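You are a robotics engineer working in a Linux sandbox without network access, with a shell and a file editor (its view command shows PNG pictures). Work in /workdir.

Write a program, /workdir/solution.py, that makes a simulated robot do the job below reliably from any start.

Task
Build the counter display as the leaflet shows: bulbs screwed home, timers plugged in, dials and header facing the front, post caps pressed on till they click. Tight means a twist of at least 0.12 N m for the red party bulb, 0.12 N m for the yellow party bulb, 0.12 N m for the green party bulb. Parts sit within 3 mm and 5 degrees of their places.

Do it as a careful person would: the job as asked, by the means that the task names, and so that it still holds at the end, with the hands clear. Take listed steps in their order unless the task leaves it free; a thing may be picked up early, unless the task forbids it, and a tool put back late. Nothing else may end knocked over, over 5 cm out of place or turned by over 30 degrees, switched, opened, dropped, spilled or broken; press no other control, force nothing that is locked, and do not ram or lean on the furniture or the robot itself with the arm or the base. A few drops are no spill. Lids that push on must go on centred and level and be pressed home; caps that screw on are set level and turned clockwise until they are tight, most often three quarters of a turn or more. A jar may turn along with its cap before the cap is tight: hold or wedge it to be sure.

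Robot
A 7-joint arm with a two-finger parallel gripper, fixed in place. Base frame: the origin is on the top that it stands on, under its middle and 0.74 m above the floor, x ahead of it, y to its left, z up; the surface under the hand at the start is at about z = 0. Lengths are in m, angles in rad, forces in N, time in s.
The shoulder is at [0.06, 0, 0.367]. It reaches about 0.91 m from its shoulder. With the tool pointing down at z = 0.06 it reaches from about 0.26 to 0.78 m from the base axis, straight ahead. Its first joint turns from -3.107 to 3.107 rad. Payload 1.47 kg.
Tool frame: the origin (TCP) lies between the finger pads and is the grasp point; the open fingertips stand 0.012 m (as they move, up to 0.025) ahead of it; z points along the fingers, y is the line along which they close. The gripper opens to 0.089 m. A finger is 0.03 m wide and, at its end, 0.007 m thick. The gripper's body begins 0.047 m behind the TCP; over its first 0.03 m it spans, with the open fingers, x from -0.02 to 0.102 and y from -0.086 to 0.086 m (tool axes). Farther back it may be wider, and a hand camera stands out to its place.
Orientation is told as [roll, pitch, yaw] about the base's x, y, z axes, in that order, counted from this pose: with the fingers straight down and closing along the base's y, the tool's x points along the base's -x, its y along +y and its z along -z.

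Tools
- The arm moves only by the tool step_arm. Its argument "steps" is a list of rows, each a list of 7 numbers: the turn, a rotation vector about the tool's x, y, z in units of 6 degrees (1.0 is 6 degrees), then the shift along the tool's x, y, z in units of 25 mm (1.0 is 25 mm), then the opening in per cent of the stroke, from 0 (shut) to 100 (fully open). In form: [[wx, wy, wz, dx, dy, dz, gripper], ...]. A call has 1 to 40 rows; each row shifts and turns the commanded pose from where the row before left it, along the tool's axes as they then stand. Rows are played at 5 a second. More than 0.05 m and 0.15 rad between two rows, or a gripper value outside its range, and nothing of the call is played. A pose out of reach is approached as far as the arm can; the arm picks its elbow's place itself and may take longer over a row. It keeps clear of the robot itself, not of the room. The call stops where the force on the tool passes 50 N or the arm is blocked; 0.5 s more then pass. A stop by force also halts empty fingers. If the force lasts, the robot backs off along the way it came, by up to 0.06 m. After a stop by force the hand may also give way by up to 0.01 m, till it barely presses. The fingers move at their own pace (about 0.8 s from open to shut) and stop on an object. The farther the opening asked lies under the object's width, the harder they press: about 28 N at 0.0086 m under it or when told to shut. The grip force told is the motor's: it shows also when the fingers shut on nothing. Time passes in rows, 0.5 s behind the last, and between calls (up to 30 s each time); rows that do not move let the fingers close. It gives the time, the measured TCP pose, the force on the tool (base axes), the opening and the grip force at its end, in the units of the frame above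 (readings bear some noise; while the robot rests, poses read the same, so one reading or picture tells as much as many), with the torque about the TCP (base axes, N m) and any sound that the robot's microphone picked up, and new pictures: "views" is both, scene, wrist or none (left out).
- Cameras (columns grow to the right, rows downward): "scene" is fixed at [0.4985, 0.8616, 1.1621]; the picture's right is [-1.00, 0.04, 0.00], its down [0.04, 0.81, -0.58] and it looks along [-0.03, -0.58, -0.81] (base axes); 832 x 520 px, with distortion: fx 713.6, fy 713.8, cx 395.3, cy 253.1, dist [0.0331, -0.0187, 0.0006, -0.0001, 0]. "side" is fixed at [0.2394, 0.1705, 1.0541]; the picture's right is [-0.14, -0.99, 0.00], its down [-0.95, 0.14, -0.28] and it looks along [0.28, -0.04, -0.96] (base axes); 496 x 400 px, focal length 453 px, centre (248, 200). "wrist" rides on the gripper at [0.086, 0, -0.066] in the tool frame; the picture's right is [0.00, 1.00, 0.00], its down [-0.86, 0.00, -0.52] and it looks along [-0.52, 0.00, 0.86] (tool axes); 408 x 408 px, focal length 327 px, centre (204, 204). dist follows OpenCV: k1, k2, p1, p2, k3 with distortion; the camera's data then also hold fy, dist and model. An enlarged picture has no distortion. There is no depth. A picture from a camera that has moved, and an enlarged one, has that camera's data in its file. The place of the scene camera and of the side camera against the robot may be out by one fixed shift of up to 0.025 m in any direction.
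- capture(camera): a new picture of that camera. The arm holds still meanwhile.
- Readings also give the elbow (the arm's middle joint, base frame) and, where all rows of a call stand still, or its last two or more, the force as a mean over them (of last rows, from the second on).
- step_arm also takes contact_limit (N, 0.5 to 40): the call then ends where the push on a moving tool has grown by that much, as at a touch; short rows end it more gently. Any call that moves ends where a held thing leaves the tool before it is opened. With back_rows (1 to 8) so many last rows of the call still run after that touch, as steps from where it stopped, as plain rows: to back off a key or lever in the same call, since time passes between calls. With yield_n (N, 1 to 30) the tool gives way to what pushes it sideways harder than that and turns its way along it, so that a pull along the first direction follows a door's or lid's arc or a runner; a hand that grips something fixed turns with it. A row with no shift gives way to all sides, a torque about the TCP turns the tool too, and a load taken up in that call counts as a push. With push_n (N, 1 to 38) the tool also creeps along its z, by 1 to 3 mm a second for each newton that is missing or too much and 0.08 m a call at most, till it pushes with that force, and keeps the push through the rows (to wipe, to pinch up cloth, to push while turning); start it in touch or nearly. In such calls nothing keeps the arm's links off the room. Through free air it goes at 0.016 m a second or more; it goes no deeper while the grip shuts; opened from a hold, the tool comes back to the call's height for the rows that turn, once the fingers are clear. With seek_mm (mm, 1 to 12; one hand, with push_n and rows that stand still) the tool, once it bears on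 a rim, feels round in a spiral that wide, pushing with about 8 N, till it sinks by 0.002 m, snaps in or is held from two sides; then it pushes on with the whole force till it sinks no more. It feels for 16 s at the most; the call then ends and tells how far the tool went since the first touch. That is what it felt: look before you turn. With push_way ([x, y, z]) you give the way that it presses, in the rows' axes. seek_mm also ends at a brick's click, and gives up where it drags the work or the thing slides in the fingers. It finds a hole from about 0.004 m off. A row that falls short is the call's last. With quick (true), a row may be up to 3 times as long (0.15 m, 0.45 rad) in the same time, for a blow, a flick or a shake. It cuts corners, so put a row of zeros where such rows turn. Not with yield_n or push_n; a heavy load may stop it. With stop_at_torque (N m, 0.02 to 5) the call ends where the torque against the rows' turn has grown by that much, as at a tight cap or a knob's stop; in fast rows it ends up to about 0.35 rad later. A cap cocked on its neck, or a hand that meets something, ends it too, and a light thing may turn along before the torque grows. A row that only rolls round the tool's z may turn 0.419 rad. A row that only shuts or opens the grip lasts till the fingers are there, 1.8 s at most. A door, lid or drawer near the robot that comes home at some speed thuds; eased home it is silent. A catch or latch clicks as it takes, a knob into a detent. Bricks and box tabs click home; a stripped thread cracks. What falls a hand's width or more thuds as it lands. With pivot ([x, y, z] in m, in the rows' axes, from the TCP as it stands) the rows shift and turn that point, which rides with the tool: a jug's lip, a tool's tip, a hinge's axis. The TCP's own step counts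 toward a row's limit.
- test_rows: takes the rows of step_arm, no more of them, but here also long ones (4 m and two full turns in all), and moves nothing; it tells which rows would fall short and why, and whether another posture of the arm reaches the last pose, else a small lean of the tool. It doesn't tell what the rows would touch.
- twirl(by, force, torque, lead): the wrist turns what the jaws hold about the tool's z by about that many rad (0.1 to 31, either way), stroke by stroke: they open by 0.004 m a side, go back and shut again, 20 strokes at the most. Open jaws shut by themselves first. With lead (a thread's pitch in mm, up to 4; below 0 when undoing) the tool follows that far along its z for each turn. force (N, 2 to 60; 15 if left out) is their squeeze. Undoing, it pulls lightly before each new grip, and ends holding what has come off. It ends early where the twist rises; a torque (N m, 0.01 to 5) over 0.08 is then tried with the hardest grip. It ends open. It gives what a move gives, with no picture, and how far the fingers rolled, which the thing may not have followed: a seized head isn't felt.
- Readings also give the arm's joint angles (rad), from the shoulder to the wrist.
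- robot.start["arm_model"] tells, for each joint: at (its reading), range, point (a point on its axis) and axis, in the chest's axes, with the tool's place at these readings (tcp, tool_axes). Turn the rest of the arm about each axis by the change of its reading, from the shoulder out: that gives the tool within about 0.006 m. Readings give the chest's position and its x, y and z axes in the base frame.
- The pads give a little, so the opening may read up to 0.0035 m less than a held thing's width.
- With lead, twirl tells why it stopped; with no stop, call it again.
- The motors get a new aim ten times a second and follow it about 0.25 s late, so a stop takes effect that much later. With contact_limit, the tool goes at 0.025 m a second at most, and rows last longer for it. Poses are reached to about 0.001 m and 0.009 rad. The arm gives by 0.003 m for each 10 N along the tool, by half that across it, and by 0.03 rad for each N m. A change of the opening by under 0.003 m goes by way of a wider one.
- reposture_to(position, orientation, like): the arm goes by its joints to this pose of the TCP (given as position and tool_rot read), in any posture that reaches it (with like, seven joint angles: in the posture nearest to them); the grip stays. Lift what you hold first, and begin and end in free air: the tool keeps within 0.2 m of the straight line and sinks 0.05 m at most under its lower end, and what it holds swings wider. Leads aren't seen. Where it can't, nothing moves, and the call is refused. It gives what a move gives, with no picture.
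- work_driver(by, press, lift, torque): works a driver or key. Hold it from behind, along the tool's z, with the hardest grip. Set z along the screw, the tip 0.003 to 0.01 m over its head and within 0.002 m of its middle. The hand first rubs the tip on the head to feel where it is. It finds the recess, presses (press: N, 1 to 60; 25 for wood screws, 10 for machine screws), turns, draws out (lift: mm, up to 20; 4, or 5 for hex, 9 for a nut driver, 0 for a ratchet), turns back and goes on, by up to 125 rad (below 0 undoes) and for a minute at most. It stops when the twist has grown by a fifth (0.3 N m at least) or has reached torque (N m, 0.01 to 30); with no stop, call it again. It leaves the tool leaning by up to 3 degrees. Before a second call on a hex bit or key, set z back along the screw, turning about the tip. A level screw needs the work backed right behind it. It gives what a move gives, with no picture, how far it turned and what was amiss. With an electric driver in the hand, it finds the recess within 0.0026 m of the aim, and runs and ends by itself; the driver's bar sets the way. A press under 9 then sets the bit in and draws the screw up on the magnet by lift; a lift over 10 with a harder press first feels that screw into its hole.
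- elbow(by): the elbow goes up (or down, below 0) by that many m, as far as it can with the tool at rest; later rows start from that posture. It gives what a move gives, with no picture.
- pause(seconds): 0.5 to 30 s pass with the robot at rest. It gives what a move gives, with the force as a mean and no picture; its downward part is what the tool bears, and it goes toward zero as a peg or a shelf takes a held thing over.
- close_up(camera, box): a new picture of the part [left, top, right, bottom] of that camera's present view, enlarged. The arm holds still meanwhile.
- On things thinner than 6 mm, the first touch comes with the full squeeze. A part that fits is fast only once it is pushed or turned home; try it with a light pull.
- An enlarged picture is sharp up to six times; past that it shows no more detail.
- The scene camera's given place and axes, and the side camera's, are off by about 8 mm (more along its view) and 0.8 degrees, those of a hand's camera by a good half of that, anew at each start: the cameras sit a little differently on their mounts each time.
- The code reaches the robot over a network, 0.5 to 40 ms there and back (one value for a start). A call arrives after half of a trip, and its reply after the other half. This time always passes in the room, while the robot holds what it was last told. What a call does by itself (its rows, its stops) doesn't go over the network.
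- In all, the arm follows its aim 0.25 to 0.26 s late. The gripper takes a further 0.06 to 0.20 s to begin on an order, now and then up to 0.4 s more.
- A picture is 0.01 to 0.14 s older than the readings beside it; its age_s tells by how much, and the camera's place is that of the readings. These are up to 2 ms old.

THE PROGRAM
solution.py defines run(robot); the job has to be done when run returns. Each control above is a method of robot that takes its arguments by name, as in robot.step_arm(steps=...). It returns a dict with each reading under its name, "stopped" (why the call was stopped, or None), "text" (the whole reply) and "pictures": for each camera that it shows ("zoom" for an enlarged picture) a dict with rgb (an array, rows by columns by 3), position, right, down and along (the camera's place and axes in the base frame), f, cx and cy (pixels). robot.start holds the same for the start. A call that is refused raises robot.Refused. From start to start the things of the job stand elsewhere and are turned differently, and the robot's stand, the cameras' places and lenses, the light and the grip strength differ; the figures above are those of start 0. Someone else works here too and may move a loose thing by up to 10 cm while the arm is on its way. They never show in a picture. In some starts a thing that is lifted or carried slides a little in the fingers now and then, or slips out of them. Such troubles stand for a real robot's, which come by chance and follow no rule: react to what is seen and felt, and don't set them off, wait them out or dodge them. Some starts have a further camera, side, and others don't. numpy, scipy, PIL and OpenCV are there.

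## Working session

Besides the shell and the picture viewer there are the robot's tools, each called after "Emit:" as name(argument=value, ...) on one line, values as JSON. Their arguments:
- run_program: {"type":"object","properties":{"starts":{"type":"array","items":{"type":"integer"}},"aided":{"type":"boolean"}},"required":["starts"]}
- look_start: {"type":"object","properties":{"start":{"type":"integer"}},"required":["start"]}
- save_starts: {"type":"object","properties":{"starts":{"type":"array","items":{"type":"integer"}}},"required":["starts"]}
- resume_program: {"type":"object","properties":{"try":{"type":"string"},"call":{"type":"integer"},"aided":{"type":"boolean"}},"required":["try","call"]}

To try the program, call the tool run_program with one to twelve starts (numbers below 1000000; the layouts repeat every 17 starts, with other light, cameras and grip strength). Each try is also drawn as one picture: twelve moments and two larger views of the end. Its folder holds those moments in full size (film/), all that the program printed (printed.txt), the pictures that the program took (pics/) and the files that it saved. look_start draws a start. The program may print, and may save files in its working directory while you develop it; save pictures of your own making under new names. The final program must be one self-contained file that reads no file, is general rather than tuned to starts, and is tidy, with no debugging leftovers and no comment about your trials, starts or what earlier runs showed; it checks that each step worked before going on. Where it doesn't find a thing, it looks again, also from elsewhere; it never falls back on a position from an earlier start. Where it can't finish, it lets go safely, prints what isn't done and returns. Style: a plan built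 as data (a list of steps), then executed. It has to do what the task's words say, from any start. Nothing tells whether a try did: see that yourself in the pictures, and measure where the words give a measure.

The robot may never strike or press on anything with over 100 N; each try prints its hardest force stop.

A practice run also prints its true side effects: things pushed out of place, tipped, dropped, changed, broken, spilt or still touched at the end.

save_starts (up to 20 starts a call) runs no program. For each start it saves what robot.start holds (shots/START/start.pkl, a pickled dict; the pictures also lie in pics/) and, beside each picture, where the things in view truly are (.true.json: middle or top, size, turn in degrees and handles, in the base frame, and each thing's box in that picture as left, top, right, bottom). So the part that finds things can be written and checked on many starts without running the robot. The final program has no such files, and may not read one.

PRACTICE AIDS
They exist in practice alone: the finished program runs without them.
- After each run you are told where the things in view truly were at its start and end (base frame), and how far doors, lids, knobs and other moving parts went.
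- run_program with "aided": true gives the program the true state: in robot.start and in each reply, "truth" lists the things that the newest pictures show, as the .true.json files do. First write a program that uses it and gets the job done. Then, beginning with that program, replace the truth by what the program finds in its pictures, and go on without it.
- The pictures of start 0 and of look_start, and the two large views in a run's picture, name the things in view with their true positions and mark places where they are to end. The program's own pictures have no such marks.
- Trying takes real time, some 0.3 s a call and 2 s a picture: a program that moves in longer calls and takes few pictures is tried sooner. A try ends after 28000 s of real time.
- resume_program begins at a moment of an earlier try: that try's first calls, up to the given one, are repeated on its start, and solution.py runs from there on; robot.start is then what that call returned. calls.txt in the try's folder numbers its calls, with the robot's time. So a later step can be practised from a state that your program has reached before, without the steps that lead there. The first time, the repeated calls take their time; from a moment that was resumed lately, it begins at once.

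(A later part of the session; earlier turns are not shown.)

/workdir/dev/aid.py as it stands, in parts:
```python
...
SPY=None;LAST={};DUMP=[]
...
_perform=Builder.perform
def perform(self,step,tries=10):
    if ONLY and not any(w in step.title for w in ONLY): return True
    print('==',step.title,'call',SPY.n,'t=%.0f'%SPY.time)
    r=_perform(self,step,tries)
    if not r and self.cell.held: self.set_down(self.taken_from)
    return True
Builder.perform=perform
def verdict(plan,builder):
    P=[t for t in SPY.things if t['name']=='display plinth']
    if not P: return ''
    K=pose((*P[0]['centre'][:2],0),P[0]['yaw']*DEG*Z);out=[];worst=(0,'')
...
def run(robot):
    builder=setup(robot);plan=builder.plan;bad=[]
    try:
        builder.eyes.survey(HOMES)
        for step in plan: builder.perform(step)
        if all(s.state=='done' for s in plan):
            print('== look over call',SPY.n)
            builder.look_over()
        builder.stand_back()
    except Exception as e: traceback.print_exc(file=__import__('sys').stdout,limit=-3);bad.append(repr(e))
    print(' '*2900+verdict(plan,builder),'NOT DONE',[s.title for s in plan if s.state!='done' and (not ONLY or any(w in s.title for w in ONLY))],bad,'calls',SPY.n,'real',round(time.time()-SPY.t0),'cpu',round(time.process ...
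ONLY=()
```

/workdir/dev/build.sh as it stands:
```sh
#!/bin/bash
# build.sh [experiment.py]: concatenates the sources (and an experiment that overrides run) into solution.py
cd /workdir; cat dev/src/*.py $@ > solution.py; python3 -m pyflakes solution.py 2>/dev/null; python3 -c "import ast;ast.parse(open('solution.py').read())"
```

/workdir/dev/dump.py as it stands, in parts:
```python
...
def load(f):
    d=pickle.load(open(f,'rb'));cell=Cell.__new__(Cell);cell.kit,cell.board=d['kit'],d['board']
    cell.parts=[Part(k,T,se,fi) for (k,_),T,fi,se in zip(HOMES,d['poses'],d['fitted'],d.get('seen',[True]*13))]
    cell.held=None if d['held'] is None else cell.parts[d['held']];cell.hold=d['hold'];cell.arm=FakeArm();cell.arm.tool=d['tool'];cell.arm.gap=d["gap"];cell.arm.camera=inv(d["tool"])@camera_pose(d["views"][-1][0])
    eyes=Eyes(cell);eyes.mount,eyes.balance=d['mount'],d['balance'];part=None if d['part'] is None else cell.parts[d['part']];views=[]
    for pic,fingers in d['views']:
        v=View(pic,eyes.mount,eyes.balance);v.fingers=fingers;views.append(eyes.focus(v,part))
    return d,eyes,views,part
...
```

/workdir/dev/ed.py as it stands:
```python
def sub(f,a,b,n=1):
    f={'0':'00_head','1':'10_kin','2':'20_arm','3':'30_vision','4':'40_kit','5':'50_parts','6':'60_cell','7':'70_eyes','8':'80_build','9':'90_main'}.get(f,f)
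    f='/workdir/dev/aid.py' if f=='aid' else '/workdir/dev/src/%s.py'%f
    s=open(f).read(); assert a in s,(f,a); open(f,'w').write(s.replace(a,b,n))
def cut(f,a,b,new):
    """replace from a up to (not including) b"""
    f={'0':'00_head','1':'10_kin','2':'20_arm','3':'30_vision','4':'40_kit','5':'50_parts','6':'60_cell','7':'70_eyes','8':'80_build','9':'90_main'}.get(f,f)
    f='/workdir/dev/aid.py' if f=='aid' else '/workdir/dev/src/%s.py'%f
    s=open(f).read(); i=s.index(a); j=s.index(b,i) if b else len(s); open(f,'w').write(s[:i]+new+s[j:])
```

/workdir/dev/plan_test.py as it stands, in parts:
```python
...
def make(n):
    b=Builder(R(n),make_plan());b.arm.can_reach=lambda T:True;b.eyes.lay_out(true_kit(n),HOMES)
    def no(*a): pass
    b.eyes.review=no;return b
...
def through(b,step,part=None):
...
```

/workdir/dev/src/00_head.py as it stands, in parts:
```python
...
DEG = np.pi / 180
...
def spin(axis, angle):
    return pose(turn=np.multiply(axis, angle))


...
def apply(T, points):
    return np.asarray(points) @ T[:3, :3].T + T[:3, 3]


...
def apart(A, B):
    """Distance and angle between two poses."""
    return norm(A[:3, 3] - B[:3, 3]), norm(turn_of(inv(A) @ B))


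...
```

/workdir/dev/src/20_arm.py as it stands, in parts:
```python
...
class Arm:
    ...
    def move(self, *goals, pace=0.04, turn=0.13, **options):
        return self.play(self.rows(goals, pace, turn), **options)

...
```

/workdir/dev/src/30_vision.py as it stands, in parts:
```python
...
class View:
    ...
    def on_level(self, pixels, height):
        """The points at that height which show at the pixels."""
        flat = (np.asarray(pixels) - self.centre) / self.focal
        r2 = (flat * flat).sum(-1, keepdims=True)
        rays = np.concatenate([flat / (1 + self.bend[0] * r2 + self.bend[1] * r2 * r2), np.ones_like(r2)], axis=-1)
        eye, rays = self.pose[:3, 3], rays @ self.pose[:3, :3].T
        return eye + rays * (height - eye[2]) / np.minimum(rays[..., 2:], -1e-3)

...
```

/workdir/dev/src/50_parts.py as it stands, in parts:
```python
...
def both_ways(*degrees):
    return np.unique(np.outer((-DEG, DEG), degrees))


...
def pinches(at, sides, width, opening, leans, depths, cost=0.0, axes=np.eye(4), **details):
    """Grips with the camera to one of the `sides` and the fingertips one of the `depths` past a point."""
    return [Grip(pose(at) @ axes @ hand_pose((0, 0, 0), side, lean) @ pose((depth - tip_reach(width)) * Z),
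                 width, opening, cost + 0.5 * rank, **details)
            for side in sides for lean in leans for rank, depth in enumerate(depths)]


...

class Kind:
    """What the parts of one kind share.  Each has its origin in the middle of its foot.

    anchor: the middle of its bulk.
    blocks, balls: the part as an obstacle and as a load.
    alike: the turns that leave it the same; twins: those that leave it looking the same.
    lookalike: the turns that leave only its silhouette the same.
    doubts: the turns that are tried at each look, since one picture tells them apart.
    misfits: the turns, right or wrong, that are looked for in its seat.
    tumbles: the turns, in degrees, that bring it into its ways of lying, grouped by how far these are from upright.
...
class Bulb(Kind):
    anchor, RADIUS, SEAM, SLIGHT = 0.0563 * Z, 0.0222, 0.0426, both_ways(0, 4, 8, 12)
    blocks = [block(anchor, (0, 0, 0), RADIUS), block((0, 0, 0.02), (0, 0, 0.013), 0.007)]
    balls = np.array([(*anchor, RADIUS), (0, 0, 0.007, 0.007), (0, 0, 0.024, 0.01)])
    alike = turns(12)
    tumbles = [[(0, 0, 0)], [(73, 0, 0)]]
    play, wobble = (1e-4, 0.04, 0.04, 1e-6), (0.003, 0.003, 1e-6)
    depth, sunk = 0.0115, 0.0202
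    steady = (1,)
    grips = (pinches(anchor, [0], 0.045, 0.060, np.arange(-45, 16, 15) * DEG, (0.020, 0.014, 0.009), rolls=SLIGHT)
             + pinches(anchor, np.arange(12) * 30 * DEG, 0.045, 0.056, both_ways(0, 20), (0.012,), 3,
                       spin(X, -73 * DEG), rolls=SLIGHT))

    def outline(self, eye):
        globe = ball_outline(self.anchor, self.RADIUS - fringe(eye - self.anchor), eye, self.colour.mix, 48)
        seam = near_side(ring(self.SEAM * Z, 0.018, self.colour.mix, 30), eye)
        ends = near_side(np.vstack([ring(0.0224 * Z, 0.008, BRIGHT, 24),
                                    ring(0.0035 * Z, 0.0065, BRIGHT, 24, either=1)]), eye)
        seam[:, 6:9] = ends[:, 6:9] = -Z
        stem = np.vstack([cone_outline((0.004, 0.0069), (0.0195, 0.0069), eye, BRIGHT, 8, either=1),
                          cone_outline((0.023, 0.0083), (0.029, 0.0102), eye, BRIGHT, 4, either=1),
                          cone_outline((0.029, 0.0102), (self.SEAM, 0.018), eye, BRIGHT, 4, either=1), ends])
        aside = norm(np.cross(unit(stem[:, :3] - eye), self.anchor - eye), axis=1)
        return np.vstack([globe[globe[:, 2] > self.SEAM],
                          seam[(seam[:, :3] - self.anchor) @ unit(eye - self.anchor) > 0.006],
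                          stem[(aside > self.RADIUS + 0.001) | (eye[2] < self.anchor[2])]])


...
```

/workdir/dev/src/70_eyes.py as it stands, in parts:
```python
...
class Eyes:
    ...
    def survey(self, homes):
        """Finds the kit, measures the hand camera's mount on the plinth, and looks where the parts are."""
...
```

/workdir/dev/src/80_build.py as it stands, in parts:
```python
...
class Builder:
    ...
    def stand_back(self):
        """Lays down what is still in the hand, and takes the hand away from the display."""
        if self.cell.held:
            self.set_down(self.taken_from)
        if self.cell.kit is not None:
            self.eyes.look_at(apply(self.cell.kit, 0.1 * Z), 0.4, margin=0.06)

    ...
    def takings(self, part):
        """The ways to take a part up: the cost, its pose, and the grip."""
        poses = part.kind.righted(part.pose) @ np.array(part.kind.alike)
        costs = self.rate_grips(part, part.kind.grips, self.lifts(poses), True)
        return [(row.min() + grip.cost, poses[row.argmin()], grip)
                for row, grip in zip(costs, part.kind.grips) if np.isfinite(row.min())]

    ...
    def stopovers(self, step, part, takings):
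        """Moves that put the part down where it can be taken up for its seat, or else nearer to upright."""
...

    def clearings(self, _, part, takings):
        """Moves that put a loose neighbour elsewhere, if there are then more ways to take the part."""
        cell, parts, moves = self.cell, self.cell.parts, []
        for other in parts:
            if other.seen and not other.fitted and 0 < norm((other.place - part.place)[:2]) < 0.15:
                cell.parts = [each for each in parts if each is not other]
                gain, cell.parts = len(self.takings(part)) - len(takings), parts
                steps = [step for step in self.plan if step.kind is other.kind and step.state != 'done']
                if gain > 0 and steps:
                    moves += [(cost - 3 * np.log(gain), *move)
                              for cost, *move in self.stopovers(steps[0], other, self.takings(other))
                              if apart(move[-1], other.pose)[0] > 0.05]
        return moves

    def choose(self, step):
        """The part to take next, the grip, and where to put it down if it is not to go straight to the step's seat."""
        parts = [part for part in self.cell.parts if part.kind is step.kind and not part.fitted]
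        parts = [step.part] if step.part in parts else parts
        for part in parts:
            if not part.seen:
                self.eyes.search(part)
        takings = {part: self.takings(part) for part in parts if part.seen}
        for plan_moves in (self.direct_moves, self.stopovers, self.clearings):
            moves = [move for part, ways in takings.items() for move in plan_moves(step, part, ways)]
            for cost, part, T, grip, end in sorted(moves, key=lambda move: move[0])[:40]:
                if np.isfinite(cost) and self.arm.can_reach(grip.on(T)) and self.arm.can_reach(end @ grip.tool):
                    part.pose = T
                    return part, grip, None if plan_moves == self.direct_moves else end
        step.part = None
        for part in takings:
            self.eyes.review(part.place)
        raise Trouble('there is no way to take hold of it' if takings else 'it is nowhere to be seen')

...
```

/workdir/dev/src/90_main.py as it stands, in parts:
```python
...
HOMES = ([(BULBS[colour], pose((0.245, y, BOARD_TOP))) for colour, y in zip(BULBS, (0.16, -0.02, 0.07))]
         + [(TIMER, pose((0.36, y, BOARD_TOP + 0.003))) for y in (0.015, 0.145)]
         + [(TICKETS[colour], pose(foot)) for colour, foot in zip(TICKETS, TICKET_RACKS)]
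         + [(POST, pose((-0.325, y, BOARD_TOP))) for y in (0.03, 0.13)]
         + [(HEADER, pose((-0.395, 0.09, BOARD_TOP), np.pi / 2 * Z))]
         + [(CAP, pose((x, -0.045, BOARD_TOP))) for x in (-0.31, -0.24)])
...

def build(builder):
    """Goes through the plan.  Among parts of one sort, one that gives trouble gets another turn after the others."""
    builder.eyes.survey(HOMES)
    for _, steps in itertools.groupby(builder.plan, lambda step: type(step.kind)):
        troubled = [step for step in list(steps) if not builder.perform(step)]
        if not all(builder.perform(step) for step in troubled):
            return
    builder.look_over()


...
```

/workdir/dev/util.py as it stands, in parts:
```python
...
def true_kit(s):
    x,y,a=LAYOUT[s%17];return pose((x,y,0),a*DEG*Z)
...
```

View /tmp/m.png

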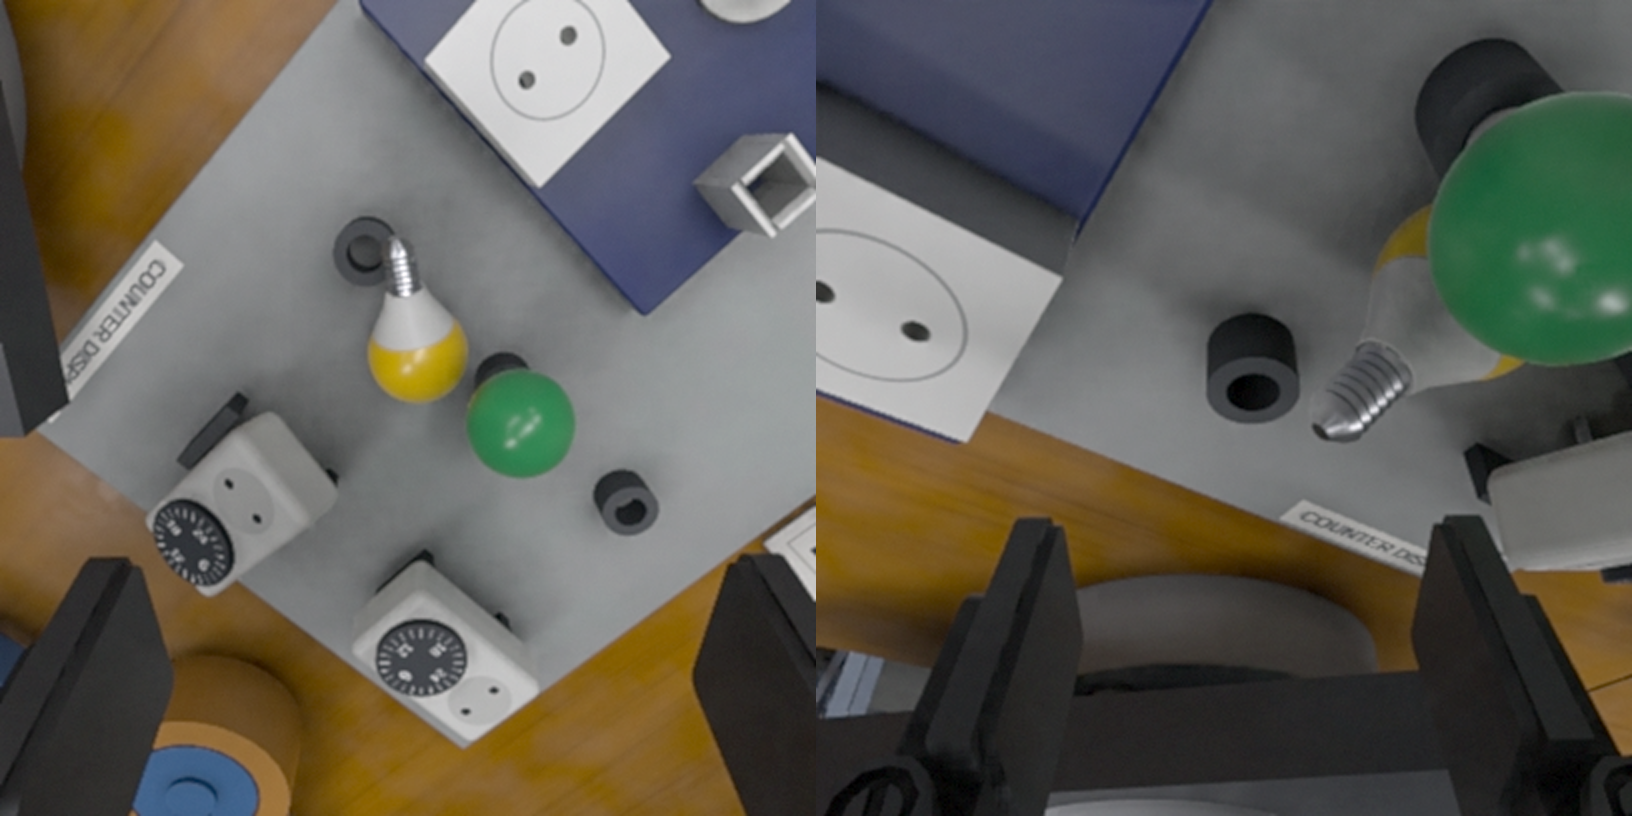

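```bash
cd /workdir/dev && export OMP_NUM_THREADS=1 && cat > /tmp/v.py <<'EOF'
from dump import *
from plan_test import make,through
d,eyes,views,part=load('/workdir/runs/042_start144/d0123_spot1.pkl')
v=views[0];K=d['board']
for px in ((365/2,252/2),(630/2,510/2)): print(1000*apply(inv(K),v.on_level(np.array(px),.031)))
for s in range(17):
    f=glob.glob(f'/workdir/shots/{s}/pics/*scene*.true.json')+glob.glob(f'/workdir/shots/{s}/*scene*.true.json')
    if not f: print(s,'none');continue
    t=json.load(open(f[0]));t=t['things'] if isinstance(t,dict) and 'things' in t else t
    print(s,[(x['name'][:8],(1000*apply(inv(true_kit(s)),x['centre'])[:2]).round().tolist()) for x in t if 'bulb' in x['name'] or 'timer' in x['name']])
b=make(8);b.cell.kit=d['kit'];b.cell.board=d['board']
for p,T,f in zip(b.cell.parts,d['poses'],d['fitted']): p.pose=T;p.fitted=f
b.plan[0].state='done'
p=b.cell.parts[1]
print(len(b.takings(p)),through(b,b.plan[1]))
g=b.cell.parts.pop(2);print('without green',len(b.takings(p)),through(b,b.plan[1]))
EOF
PYTHONPATH=.:$PYTHONPATH python3 /tmp/v.py
```

```text
[243.51 -19.84  31.  ]
[243.13 158.74  31.  ]
0 [('red part', [266.0, 166.0]), ('yellow p', [246.0, -20.0]), ('green pa', [245.0, 70.0]), ('dial tim', [360.0, 16.0]), ('dial tim', [360.0, 146.0])]
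1 [('red part', [264.0, 172.0]), ('yellow p', [246.0, -20.0]), ('green pa', [245.0, 70.0]), ('dial tim', [360.0, 16.0]), ('dial tim', [360.0, 146.0])]
2 [('red part', [264.0, 169.0]), ('yellow p', [245.0, -20.0]), ('green pa', [245.0, 70.0]), ('dial tim', [360.0, 15.0]), ('dial tim', [375.0, 139.0])]
3 [('red part', [252.0, 180.0]), ('yellow p', [240.0, -20.0]), ('green pa', [245.0, 70.0]), ('dial tim', [288.0, -2.0]), ('dial tim', [351.0, 142.0])]
4 [('red part', [245.0, 160.0]), ('yellow p', [245.0, -20.0]), ('green pa', [245.0, 70.0]), ('dial tim', [360.0, 15.0]), ('dial tim', [333.0, 134.0])]
5 [('red part', [266.0, 166.0]), ('yellow p', [246.0, -20.0]), ('green pa', [245.0, 70.0]), ('dial tim', [360.0, 16.0]), ('dial tim', [360.0, 146.0])]
6 [('red part', [245.0, 160.0]), ('yellow p', [245.0, -20.0]), ('green pa', [245.0, 71.0]), ('dial tim', [360.0, 15.0]), ('dial tim', [355.0, 153.0])]
7 [('red part', [245.0, 160.0]), ('yellow p', [262.0, -2.0]), ('green pa', [245.0, 70.0]), ('dial tim', [360.0, 15.0]), ('dial tim', [360.0, 145.0])]
8 [('red part', [230.0, 180.0]), ('yellow p', [230.0, -4.0]), ('green pa', [245.0, 70.0]), ('dial tim', [368.0, 19.0]), ('dial tim', [360.0, 146.0])]
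9 [('red part', [245.0, 161.0]), ('yellow p', [246.0, -20.0]), ('green pa', [245.0, 70.0]), ('dial tim', [360.0, 16.0]), ('dial tim', [360.0, 146.0])]
10 [('red part', [234.0, 175.0]), ('yellow p', [245.0, -20.0]), ('green pa', [245.0, 71.0]), ('dial tim', [360.0, 15.0]), ('dial tim', [354.0, 155.0])]
11 [('red part', [245.0, 160.0]), ('yellow p', [245.0, -20.0]), ('green pa', [225.0, 65.0]), ('dial tim', [360.0, 15.0]), ('dial tim', [362.0, 146.0])]
12 [('red part', [245.0, 160.0]), ('yellow p', [245.0, -20.0]), ('green pa', [245.0, 70.0]), ('dial tim', [319.0, 25.0]), ('dial tim', [348.0, 154.0])]
13 [('red part', [238.0, 180.0]), ('yellow p', [245.0, -20.0]), ('green pa', [225.0, 66.0]), ('dial tim', [320.0, 27.0]), ('dial tim', [337.0, 153.0])]
14 [('red part', [261.0, 176.0]), ('yellow p', [245.0, -20.0]), ('green pa', [264.0, 56.0]), ('dial tim', [360.0, 15.0]), ('dial tim', [360.0, 145.0])]
15 [('red part', [245.0, 160.0]), ('yellow p', [245.0, -20.0]), ('green pa', [245.0, 70.0]), ('dial tim', [336.0, 19.0]), ('dial tim', [335.0, 148.0])]
16 [('red part', [245.0, 161.0]), ('yellow p', [223.0, -21.0]), ('green pa', [245.0, 70.0]), ('dial tim', [360.0, 16.0]), ('dial tim', [343.0, 149.0])]
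0 (['FAIL'], None)
without green 0 (['lean 32 seat 45 w52 d15 STOP Timer [-143.  147.] tilt 23 (4s)', 'lean 18 seat 90 w45 d30 STOP Bulb [ 18. 198.] tilt 73 (0s)', 'lean 28 seat 45 w45 d10 (0s)'], Part(kind=<solution.Bulb object at 0x7fac70fcc050>, pose=array([[-0.  ,  1.  ,  0.  ,  0.57],
       [-0.29, -0.  ,  0.96, -0.07],
       [ 0.96,  0.  ,  0.29,  0.01],
       [ 0.  ,  0.  ,  0.  ,  1.  ]]), seen=True, fitted=False))
```

```bash
cd /workdir/dev && export OMP_NUM_THREADS=1 && cat > /tmp/e1.py <<'EOF'
from ed import *
sub('5',"""             + pinches(anchor, np.arange(12) * 30 * DEG, 0.045, 0.056, both_ways(0, 20), (0.012,), 3,
                       spin(X, -73 * DEG), rolls=SLIGHT))
""","""             + globe_pinches(anchor, (73, 95, 117), SLIGHT))
""")
sub('5',"""class Kind:
""",'''def globe_pinches(at, tilts, rolls):
    """Grips from above, all round, on the globe of a bulb that lies at one of these tilts, in degrees."""
    return sum((pinches(at, np.arange(12) * 30 * DEG, 0.045, 0.056, both_ways(0, 20), (0.012, 0.007), 3,
                        spin(X, -tilt * DEG), rolls=rolls) for tilt in tilts), [])


class Kind:
''')
cut('8',"    def clearings(self","    def choose(self",'''    def clearings(self, _, part, takings):
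        """Moves that put a loose neighbour elsewhere, if it bars ways to take the part, alone or with others."""
        cell, parts, moves = self.cell, self.cell.parts, []
        near = [other for other in parts
                if other.seen and not other.fitted and 0 < norm((other.place - part.place)[:2]) < 0.15]

        def ways_without(others):
            cell.parts = [each for each in parts if each not in others]
            count, cell.parts = len(self.takings(part)), parts
            return count

        gains = [ways_without([other]) - len(takings) for other in near]
        if not any(gains):
            gains = [ways_without(near) - ways_without(set(near) - {other}) for other in near]
        for other, gain in zip(near, gains):
            steps = [step for step in self.plan if step.kind is other.kind and step.state != 'done']
            if gain > 0 and steps:
                moves += [(cost - 3 * np.log(gain), *move)
                          for cost, *move in self.stopovers(steps[0], other, self.takings(other))
                          if apart(move[-1], other.pose)[0] > 0.05]
        return moves

''')
cut('aid',"def perform(self,step,tries=10):","Builder.perform=perform","""def perform(self,step,tries=10):
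    if ONLY and not any(w in step.title for w in ONLY): return True
    print('==',step.title,'call',SPY.n,'t=%.0f'%SPY.time)
    return _perform(self,step,tries)
_lo=Builder.look_over
def look_over(self):
    print('== look over call',SPY.n)
    if not ONLY: _lo(self)
Builder.look_over=look_over
""")
cut('aid',"        builder.eyes.survey(HOMES)","        builder.stand_back()","        build(builder)\n")
EOF
PYTHONPATH=.:$PYTHONPATH python3 /tmp/e1.py && bash build.sh && sed -i 's/^for s in range(17)/for s in range(0)/' /tmp/v.py && PYTHONPATH=.:$PYTHONPATH python3 /tmp/v.py; python3 plan_test.py 0 3 7 | cut -c1-700
```

```text
[243.51 -19.84  31.  ]
[243.13 158.74  31.  ]
26 (['lean 14 seat 95 w45 d35 STOP Bulb [  8. 174.] tilt 73 (1s)', 'lean 20 seat 56 w45 d30 (0s)'], Part(kind=<solution.Bulb object at 0x7f8d7e84bed0>, pose=array([[ 0.5 ,  0.25, -0.83,  0.56],
       [-0.87,  0.15, -0.48, -0.05],
       [ 0.  ,  0.96,  0.29,  0.01],
       [ 0.  ,  0.  ,  0.  ,  1.  ]]), seen=True, fitted=False))
without green 148 (['lean 20 seat 56 w45 d30 (0s)'], Part(kind=<solution.Bulb object at 0x7f8d7e84bed0>, pose=array([[ 0.5 ,  0.25, -0.83,  0.56],
       [-0.87,  0.15, -0.48, -0.05],
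       [ 0.  ,  0.96,  0.29,  0.01],
       [ 0.  ,  0.  ,  0.  ,  1.  ]]), seen=True, fitted=False))
layout 0: bulb lean 0 seat 0 w45 d0 (0s) | screw True 24 52 | bulb lean 15 seat 15 w45 d0 (0s) | screw True 12 46 | bulb lean 0 seat 0 w45 d0 (0s) | screw True 14 44 | timer lean 0 seat 0 w52 d0 (1s) | timer lean 15 seat 15 w52 d7 (0s) | ticket lean 12 seat 12 w3 d10 (0s) | ticket lean 0 seat 0 w3 d10 (0s) | ticket lean 0 seat 0 w3 d10 (0s) | post lean 12 seat 12 w16 d0 (1s) | post lean 12 seat 12 w16 d0 (0s) | header lean 30 seat 30 w3 d19 (0s) | cap lean 0 seat 0 w23 d5 (1s) | cap lean 0 seat 0 w23 d5 (0s) | 
layout 3: bulb lean 0 seat 0 w45 d0 (0s) | screw True 24 48 | bulb lean 15 seat 15 w45 d0 (0s) | screw True 12 46 | bulb lean 0 seat 0 w45 d0 (0s) | screw True 14 42 | timer lean 0 seat 0 w52 d0 (1s) | timer lean 15 seat 15 w52 d7 (0s) | ticket lean 9 seat 9 w50 d20 (0s) | ticket lean 0 seat 0 w3 d10 (0s) | ticket lean 9 seat 9 w50 d20 (0s) | post lean 0 seat 0 w16 d0 (1s) | post lean 12 seat 12 w16 d0 (0s) | header lean 30 seat 30 w3 d12 (0s) | cap lean 0 seat 0 w23 d5 (1s) | cap lean 0 seat 0 w23 d5 (0s) | 
layout 7: bulb lean 0 seat 0 w45 d0 (0s) | screw True 24 32 | bulb lean 0 seat 0 w45 d0 (0s) | screw True 12 38 | bulb lean 0 seat 0 w45 d0 (0s) | screw True 9 42 | timer lean 15 seat 15 w52 d7 (1s) | timer lean 0 seat 0 w52 d0 (0s) | ticket lean 12 seat 12 w3 d10 (0s) | ticket lean 12 seat 12 w3 d10 (1s) | ticket lean 12 seat 12 w3 d10 (0s) | post lean 0 seat 0 w16 d0 (1s) | post lean 0 seat 0 w16 d0 (0s) | header lean 0 seat 0 w3 d0 (0s) | cap lean 15 seat 15 w23 d10 (1s) | cap lean 15 seat 15 w23 d15 (0s) | 
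```

```bash
cd /workdir && cp -r dev/src dev/bak/src_043 && bash dev/build.sh dev/aid.py
```

```text
(no output)
```

Emit:
run_program(starts=[160,161,162,163,164,165,166,167,168,169,170,171], aided=true)

```text
start 160: the program ran to its end; ended at 782 s after 506 calls; force stops 0; side effects: none; picture: runs/043_start160/film.png
truly, at the start (base frame, m): grooved post middle [0.286, 0.145, 0.098], turned -90.0 degrees; grooved post middle [0.386, 0.145, 0.098], turned -90.0 degrees; header board middle [0.346, 0.215, 0.074], turned 0.0 degrees; red price ticket middle [0.371, 0.065, 0.027], turned -90.0 degrees; yellow price ticket middle [0.441, 0.065, 0.027], turned -90.0 degrees; green price ticket middle [0.301, 0.065, 0.027], turned -90.0 degrees; post cap middle [0.211, 0.13, 0.018], turned -90.0 degrees; post cap middle [0.211, 0.06, 0.018], turned -90.0 degrees; red party bulb middle [0.416, -0.425, 0.048], turned -90.0 degrees; yellow party bulb middle [0.254, -0.442, 0.048], turned -141.0 degrees; green party bulb middle [0.326, -0.425, 0.048], turned -90.0 degrees; dial timer middle [0.271, -0.54, 0.04], turned -90.0 degrees; dial timer middle [0.401, -0.54, 0.04], turned -90.0 degrees; display leaflet middle [0.596, -0.18, 0.133], turned -90.0 degrees; display kit board middle [0.326, -0.18, 0.019], turned -90.0 degrees; display plinth middle [0.256, -0.18, 0.04], turned -90.0 degrees
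truly, at the end (base frame, m): grooved post middle [0.322, -0.299, 0.124], turned 90.0 degrees; grooved post middle [0.323, -0.059, 0.124], turned -90.0 degrees; header board middle [0.322, -0.178, 0.135], turned -90.0 degrees; red price ticket middle [0.191, -0.106, 0.053], turned -90.0 degrees; yellow price ticket middle [0.19, -0.178, 0.053], turned -90.0 degrees; green price ticket middle [0.19, -0.25, 0.053], turned -90.0 degrees; post cap middle [0.323, -0.059, 0.212], turned -90.0 degrees; post cap middle [0.322, -0.299, 0.212], turned -91.0 degrees; red party bulb middle [0.262, -0.107, 0.083], turned -58.0 degrees; yellow party bulb middle [0.261, -0.179, 0.083], turned -106.0 degrees; green party bulb middle [0.261, -0.251, 0.083], turned -88.0 degrees; dial timer middle [0.235, -0.031, 0.066], turned -90.0 degrees; dial timer middle [0.234, -0.328, 0.066], turned -90.0 degrees; display plinth middle [0.256, -0.179, 0.04], turned -90.0 degrees; display kit board middle [0.326, -0.18, 0.019], turned -90.0 degrees
                                                                                                                                                                                                                                                                                                                                                                                                                                                                                                                                                                                                                                                                                                                                                                                                                                                                                                                                                                                                                                                                                                                                                                                                                                                                                                                                                                                                              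                                                                                                                                                                                                                                                                                                                                                                                                                                                                                                                                                                                                                                                                                                                                                                                                                                                                                                                                                                                                                                                                               plinth moved [-1.   0.6] worst (1.4, 'red ticket') [] NOT DONE [] [] calls 506 real 532 cpu 59 pics 83

start 161: the program ran to its end; ended at 302 s after 206 calls; force stops 0; side effects: none; picture: runs/043_start161/film.png
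truly, at the start (base frame, m): grooved post middle [0.694, 0.289, 0.098], turned -135.0 degrees; grooved post middle [0.764, 0.218, 0.098], turned -135.0 degrees; header board middle [0.786, 0.296, 0.074], turned -45.0 degrees; red price ticket middle [0.697, 0.172, 0.027], turned -135.0 degrees; yellow price ticket middle [0.747, 0.123, 0.027], turned -135.0 degrees; green price ticket middle [0.648, 0.222, 0.027], turned -135.0 degrees; post cap middle [0.63, 0.331, 0.018], turned -135.0 degrees; post cap middle [0.581, 0.282, 0.018], turned -135.0 degrees; red party bulb middle [0.407, -0.209, 0.048], turned -111.0 degrees; yellow party bulb middle [0.277, -0.079, 0.048], turned 17.0 degrees; green party bulb middle [0.319, -0.142, 0.048], turned -135.0 degrees; dial timer middle [0.196, -0.193, 0.038], turned -50.0 degrees; dial timer middle [0.291, -0.277, 0.04], turned -135.0 degrees; display leaflet middle [0.683, -0.16, 0.133], turned -135.0 degrees; display kit board middle [0.492, 0.031, 0.019], turned -135.0 degrees; blue tape gun middle [0.117, -0.352, 0.029], turned -43.0 degrees
truly, at the end (base frame, m): grooved post middle [0.694, 0.289, 0.098], turned -135.0 degrees; grooved post middle [0.764, 0.218, 0.098], turned -135.0 degrees; header board middle [0.786, 0.296, 0.074], turned -45.0 degrees; red price ticket middle [0.697, 0.172, 0.027], turned -135.0 degrees; yellow price ticket middle [0.747, 0.123, 0.027], turned -135.0 degrees; green price ticket middle [0.648, 0.222, 0.027], turned -135.0 degrees; post cap middle [0.63, 0.332, 0.018], turned -135.0 degrees; post cap middle [0.581, 0.282, 0.018], turned -135.0 degrees; red party bulb middle [0.497, 0.128, 0.083], turned -72.0 degrees; yellow party bulb middle [0.139, -0.008, 0.017],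 turned -144.0 degrees; green party bulb middle [0.395, 0.026, 0.083], turned -102.0 degrees; dial timer middle [0.195, -0.193, 0.038], turned -50.0 degrees; dial timer middle [0.291, -0.276, 0.04], turned -135.0 degrees; display plinth middle [0.443, 0.08, 0.04], turned -135.0 degrees; display kit board middle [0.492, 0.031, 0.019], turned -135.0 degrees
                                                                                                                                                                                                                                                                                                                                                                                                                                                                                                                                                                                                                                                                                                                                                                                                                                                                                                                                                                                                                                                                                                                                                                                                                                                                                                                                                                                                                                                                          plinth moved [-0.2  0.2]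 worst (518.7, 'left timer') ['screw in the yellow bulb [ 277.2 -157.7  -65.5] yaw 0 tilt 73', 'plug in the left timer [516.4  39.7 -28. ] yaw 85 tilt 24', 'plug in the right timer [220.4  39.7 -28. ] yaw 85 tilt 24', 'slot in the red ticket [-172.7  180.6  -26. ] yaw 0 tilt 0', 'slot in the yellow ticket [-245.4  250.6  -26. ] yaw 0 tilt 0', 'slot in the green ticket [-317.4  110.5  -26. ] yaw 0 tilt 0', 'stand up the left post [-205.3  -36.3  -25.5] yaw 0 tilt 0', 'stand up the right post [-445.3  -36.3  -25.5] yaw -180 tilt 0', 'slide in the header [-395.3   23.8  -61. ] yaw 90 tilt 0', 'press on the left cap [-120.4 -111.3 -194. ] yaw 0 tilt 0', 'press on the right cap [-360.4 -111.3 -194. ] yaw 0 tilt 0'] NOT DONE ['screw in the yellow bulb', 'plug in the left timer', 'plug in the right timer', 'slot in the red ticket', 'slot in the yellow ticket', 'slot in the green ticket', 'stand up the left post', 'stand up the right post', 'slide in the header', 'press on the left cap', 'press on the right cap'] [] calls 206 real 261 cpu 42 pics 54

start 162: the program ran to its end; ended at 768 s after 479 calls; force stops 0; side effects: none; picture: runs/043_start162/film.png
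truly, at the start (base frame, m): grooved post middle [0.694, 0.289, 0.098], turned -135.0 degrees; grooved post middle [0.764, 0.218, 0.098], turned -135.0 degrees; header board middle [0.786, 0.296, 0.074], turned -45.0 degrees; red price ticket middle [0.697, 0.172, 0.027], turned -135.0 degrees; yellow price ticket middle [0.747, 0.123, 0.027], turned -135.0 degrees; green price ticket middle [0.648, 0.222, 0.027], turned -135.0 degrees; post cap middle [0.63, 0.331, 0.018], turned -135.0 degrees; post cap middle [0.598, 0.274, 0.018], turned -139.0 degrees; red party bulb middle [0.383, -0.206, 0.048], turned -135.0 degrees; yellow party bulb middle [0.255, -0.079, 0.048], turned -135.0 degrees; green party bulb middle [0.319, -0.142, 0.048], turned -135.0 degrees; dial timer middle [0.199, -0.185, 0.04], turned -135.0 degrees; dial timer middle [0.291, -0.277, 0.04], turned -135.0 degrees; display plinth middle [0.443, 0.081, 0.04], turned -135.0 degrees
truly, at the end (base frame, m): grooved post middle [0.574, 0.117, 0.124], turned -135.0 degrees; grooved post middle [0.404, -0.052, 0.124], turned 45.0 degrees; header board middle [0.489, 0.032, 0.135], turned -135.0 degrees; red price ticket middle [0.447, 0.177, 0.053], turned -135.0 degrees; yellow price ticket middle [0.396, 0.127, 0.053], turned -135.0 degrees; green price ticket middle [0.345, 0.075, 0.053], turned -135.0 degrees; post cap middle [0.404, -0.052, 0.212], turned -135.0 degrees; post cap middle [0.574, 0.117, 0.212], turned 135.0 degrees; red party bulb middle [0.497, 0.127, 0.083], turned -73.0 degrees; yellow party bulb middle [0.446, 0.076, 0.083], turned -103.0 degrees; green party bulb middle [0.395, 0.025, 0.083], turned -103.0 degrees; dial timer middle [0.322, -0.009, 0.067], turned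 -135.0 degrees; dial timer middle [0.533, 0.2, 0.066], turned -135.0 degrees; display plinth middle [0.442, 0.079, 0.04], turned -135.0 degrees; display kit board middle [0.492, 0.031, 0.019], turned -135.0 degrees
                                                                                                                                                                                                                                                                                                                                                                                                                                                                                                                                                                                                                                                                                                                                                                                                                                                                                                                                                                                                                                                                                                                                                                                                                                                                                                                                                                                                                                                                                                                                                                                                                                                                                                                                                                                                                                                                                                                                                                                                                                                                                                                                                                                                                                                                        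                                                                                                                                                                                                                       plinth moved [1.3 1. ] worst (2.1, 'left timer') [] NOT DONE [] [] calls 479 real 503 cpu 52 pics 76

start 163: the program ran to its end; ended at 768 s after 490 calls; force stops 0; side effects: none; picture: runs/043_start163/film.png
truly, at the start (base frame, m): grooved post middle [0.658, 0.254, 0.098], turned -135.0 degrees; grooved post middle [0.729, 0.183, 0.098], turned -135.0 degrees; header board middle [0.75, 0.261, 0.074], turned -45.0 degrees; red price ticket middle [0.662, 0.137, 0.027], turned -135.0 degrees; yellow price ticket middle [0.711, 0.088, 0.027], turned -135.0 degrees; green price ticket middle [0.612, 0.187, 0.027], turned -135.0 degrees; post cap middle [0.595, 0.296, 0.018], turned -135.0 degrees; post cap middle [0.545, 0.247, 0.018], turned -135.0 degrees; red party bulb middle [0.365, -0.244, 0.048], turned 103.0 degrees; yellow party bulb middle [0.22, -0.114, 0.048], turned -135.0 degrees; green party bulb middle [0.284, -0.178, 0.048], turned -135.0 degrees; dial timer middle [0.163, -0.22, 0.04], turned -135.0 degrees; dial timer middle [0.267, -0.315, 0.04], turned -167.0 degrees; display plinth middle [0.407, 0.045, 0.04], turned -135.0 degrees
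truly, at the end (base frame, m): grooved post middle [0.538, 0.083, 0.124], turned -135.0 degrees; grooved post middle [0.369, -0.087, 0.124], turned 45.0 degrees; header board middle [0.454, -0.002, 0.135], turned -135.0 degrees; red price ticket middle [0.411, 0.142, 0.053], turned -135.0 degrees; yellow price ticket middle [0.36, 0.091, 0.053], turned 45.0 degrees; green price ticket middle [0.309, 0.04, 0.053], turned -135.0 degrees; post cap middle [0.369, -0.087, 0.212], turned 135.0 degrees; post cap middle [0.538, 0.083, 0.212], turned 135.0 degrees; red party bulb middle [0.461, 0.092, 0.083], turned 171.0 degrees; yellow party bulb middle [0.41, 0.041, 0.083], turned -103.0 degrees; green party bulb middle [0.36, -0.01, 0.083], turned -102.0 degrees; dial timer middle [0.287, -0.045, 0.066], turned -135.0 degrees; dial timer middle [0.496, 0.166, 0.067], turned -135.0 degrees; display plinth middle [0.407, 0.045, 0.04], turned -135.0 degrees; display kit board middle [0.457, -0.004, 0.019], turned -135.0 degrees; display leaflet middle [0.647, -0.195, 0.133], turned -135.0 degrees
                                                                                                                                                                                                                                                                                                                                                                                                                                                                                                                                                                                                                                                                                                                                                                                                                                                                                                                                                                                                                                                                                                                                                                                                                                                                                                                                          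                                                                                                                                                                                                                                                                                                                                                                                                                                                                                                                                                                                                                                                                                                                                                                                                                                                                                                                                                                                                                                                                                         plinth moved [0.6 0.3] worst (1.3, 'left timer') ['slot in the yellow ticket [ 0.7  0.2 -0. ] yaw -180 tilt 0'] NOT DONE [] [] calls 490 real 522 cpu 65 pics 87

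start 164: the program ran to its end; ended at 731 s after 457 calls; force stops 0; side effects: none; picture: runs/043_start164/film.png
truly, at the start (base frame, m): grooved post middle [0.658, 0.254, 0.098], turned -135.0 degrees; grooved post middle [0.729, 0.183, 0.098], turned -135.0 degrees; header board middle [0.75, 0.261, 0.074], turned -45.0 degrees; red price ticket middle [0.662, 0.137, 0.027], turned -135.0 degrees; yellow price ticket middle [0.711, 0.088, 0.027], turned -135.0 degrees; green price ticket middle [0.612, 0.187, 0.027], turned -135.0 degrees; post cap middle [0.595, 0.296, 0.018], turned -135.0 degrees; post cap middle [0.545, 0.247, 0.018], turned -135.0 degrees; red party bulb middle [0.347, -0.241, 0.048], turned -135.0 degrees; yellow party bulb middle [0.22, -0.114, 0.048], turned -135.0 degrees; green party bulb middle [0.294, -0.16, 0.048], turned 15.0 degrees; dial timer middle [0.163, -0.22, 0.04], turned -135.0 degrees; dial timer middle [0.255, -0.314, 0.038], turned 140.0 degrees; display plinth middle [0.407, 0.045, 0.04], turned -135.0 degrees; display kit board middle [0.457, -0.004, 0.019], turned -135.0 degrees; shipping label middle [0.784, 0.44, 0.075], turned -135.0 degrees
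truly, at the end (base frame, m): grooved post middle [0.538, 0.084, 0.124], turned -135.0 degrees; grooved post middle [0.368, -0.086, 0.124], turned 45.0 degrees; header board middle [0.452, -0.002, 0.135], turned -135.0 degrees; red price ticket middle [0.41, 0.143, 0.053], turned -135.0 degrees; yellow price ticket middle [0.359, 0.092, 0.053], turned -135.0 degrees; green price ticket middle [0.308, 0.041, 0.053], turned -134.0 degrees; post cap middle [0.538, 0.084, 0.212], turned 134.0 degrees; post cap middle [0.368, -0.086, 0.212], turned -135.0 degrees; red party bulb middle [0.461, 0.093, 0.083], turned -72.0 degrees; yellow party bulb middle [0.41, 0.042, 0.083], turned -103.0 degrees; green party bulb middle [0.359, -0.009, 0.083], turned 62.0 degrees; dial timer middle [0.496, 0.166, 0.066], turned -135.0 degrees; dial timer middle [0.286, -0.045, 0.067], turned -135.0 degrees; display plinth middle [0.406, 0.045, 0.04], turned -135.0 degrees; display kit board middle [0.457, -0.004, 0.019], turned -135.0 degrees
                                                                                                                                                                                                                                                                                                                                                                                                                                                                                                                                                                                                                                                                                                                                                                                                                                                                                                                                                                                                                                                                                                                                                                                                                                                                                                                                                                                                            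                                                                                                                                                                                                                                                                                                                                                                                                                                                                                                                                                                                                                                                                                                                                                                                                                                                                                                                                                                                                                                                                                plinth moved [ 0.8 -1. ] worst (1.4, 'right timer') [] NOT DONE [] [] calls 457 real 490 cpu 51 pics 75

start 165: the program ran to its end; ended at 794 s after 495 calls; force stops 0; side effects: none; picture: runs/043_start165/film.png
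truly, at the start (base frame, m): grooved post middle [0.286, 0.645, 0.098], turned -90.0 degrees; grooved post middle [0.386, 0.645, 0.098], turned -90.0 degrees; header board middle [0.346, 0.715, 0.074], turned 0.0 degrees; red price ticket middle [0.371, 0.565, 0.027], turned -90.0 degrees; yellow price ticket middle [0.441, 0.565, 0.027], turned -90.0 degrees; green price ticket middle [0.301, 0.565, 0.027], turned -90.0 degrees; post cap middle [0.211, 0.63, 0.018], turned -90.0 degrees; post cap middle [0.211, 0.56, 0.018], turned -90.0 degrees; red party bulb middle [0.416, 0.075, 0.048], turned -90.0 degrees; yellow party bulb middle [0.236, 0.075, 0.048], turned -90.0 degrees; green party bulb middle [0.326, 0.075, 0.048], turned -90.0 degrees; dial timer middle [0.281, 0.001, 0.035], turned 117.0 degrees; dial timer middle [0.41, -0.028, 0.04], turned 103.0 degrees; display leaflet middle [0.596, 0.32, 0.133], turned -90.0 degrees; display plinth middle [0.256, 0.32, 0.04], turned -90.0 degrees; display kit board middle [0.326, 0.32, 0.019], turned -90.0 degrees
truly, at the end (base frame, m): grooved post middle [0.322, 0.439, 0.124], turned -90.0 degrees; grooved post middle [0.322, 0.199, 0.124], turned 90.0 degrees; header board middle [0.322, 0.319, 0.135], turned -90.0 degrees; red price ticket middle [0.191, 0.391, 0.053], turned -90.0 degrees; yellow price ticket middle [0.19, 0.32, 0.053], turned -90.0 degrees; green price ticket middle [0.19, 0.247, 0.053], turned -90.0 degrees; post cap middle [0.322, 0.199, 0.212], turned 180.0 degrees; post cap middle [0.322, 0.439, 0.212], turned -90.0 degrees; red party bulb middle [0.261, 0.391, 0.083], turned -42.0 degrees; yellow party bulb middle [0.261, 0.319, 0.083], turned -60.0 degrees; green party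 bulb middle [0.261, 0.247, 0.083], turned -58.0 degrees; dial timer middle [0.235, 0.468, 0.066], turned -90.0 degrees; dial timer middle [0.234, 0.172, 0.066], turned -90.0 degrees; display plinth middle [0.256, 0.319, 0.04], turned -90.0 degrees; display kit board middle [0.326, 0.32, 0.019], turned -90.0 degrees
                                                                                                                                                                                                                                                                                                                                                                                                                                                                                                                                                                                                                                                                                                                                                                                                                                                                                                                                                                                                                                                                                                                                                                                                                                                                                                                                                                                                                                                                                                                                                                                                                                                                                                                                                                                                                                                                                                                                                                                                                                                                                                                                                                  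                                                                                                                                                                                                                                                                                                                             plinth moved [1.1 0.4] worst (1.4, 'left timer') [] NOT DONE [] [] calls 495 real 523 cpu 66 pics 85

start 166: the program ran to its end; ended at 740 s after 463 calls; force stops 0; side effects: none; picture: runs/043_start166/film.png
truly, at the start (base frame, m): grooved post middle [0.286, 0.645, 0.098], turned -90.0 degrees; grooved post middle [0.386, 0.645, 0.098], turned -90.0 degrees; header board middle [0.346, 0.715, 0.074], turned 0.0 degrees; red price ticket middle [0.371, 0.565, 0.027], turned -90.0 degrees; yellow price ticket middle [0.441, 0.565, 0.027], turned -90.0 degrees; green price ticket middle [0.301, 0.565, 0.027], turned -90.0 degrees; post cap middle [0.211, 0.63, 0.018], turned -90.0 degrees; post cap middle [0.226, 0.542, 0.018], turned 80.0 degrees; red party bulb middle [0.436, 0.082, 0.048], turned -90.0 degrees; yellow party bulb middle [0.236, 0.075, 0.048], turned -90.0 degrees; green party bulb middle [0.322, 0.095, 0.048], turned -124.0 degrees; dial timer middle [0.283, 0.0, 0.035], turned 179.0 degrees; dial timer middle [0.409, -0.017, 0.036], turned 24.0 degrees; display plinth middle [0.256, 0.32, 0.04], turned -90.0 degrees
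truly, at the end (base frame, m): grooved post middle [0.321, 0.44, 0.124], turned -90.0 degrees; grooved post middle [0.321, 0.2, 0.124], turned 90.0 degrees; header board middle [0.321, 0.32, 0.135], turned -90.0 degrees; red price ticket middle [0.19, 0.391, 0.053], turned -90.0 degrees; yellow price ticket middle [0.189, 0.319, 0.053], turned -90.0 degrees; green price ticket middle [0.189, 0.248, 0.053], turned -90.0 degrees; post cap middle [0.321, 0.2, 0.212], turned -90.0 degrees; post cap middle [0.321, 0.44, 0.212], turned 90.0 degrees; red party bulb middle [0.26, 0.392, 0.083], turned -30.0 degrees; yellow party bulb middle [0.26, 0.32, 0.083], turned -57.0 degrees; green party bulb middle [0.26, 0.248, 0.083], turned -113.0 degrees; dial timer middle [0.233, 0.469, 0.066], turned -90.0 degrees; dial timer middle [0.233, 0.173, 0.066], turned -90.0 degrees; display plinth middle [0.255, 0.32, 0.04], turned -90.0 degrees; display kit board middle [0.326, 0.32, 0.019], turned -90.0 degrees
                                                                                                                                                                                                                                                                                                                                                                                                                                                                                                                                                                                                                                                                                                                                                                                                                                                                                                                                                                                                                                                                                                                                                                                                                                                                                                                                                                                                                                        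                                                                                                                                                                                                                                                                                                                                                                                                                                                                                                                                                                                                                                                                                                                                                                                                                                                                                                                                                                                                                                                     plinth moved [ 0.9 -0.9] worst (1.4, 'red ticket') [] NOT DONE [] [] calls 463 real 492 cpu 65 pics 80

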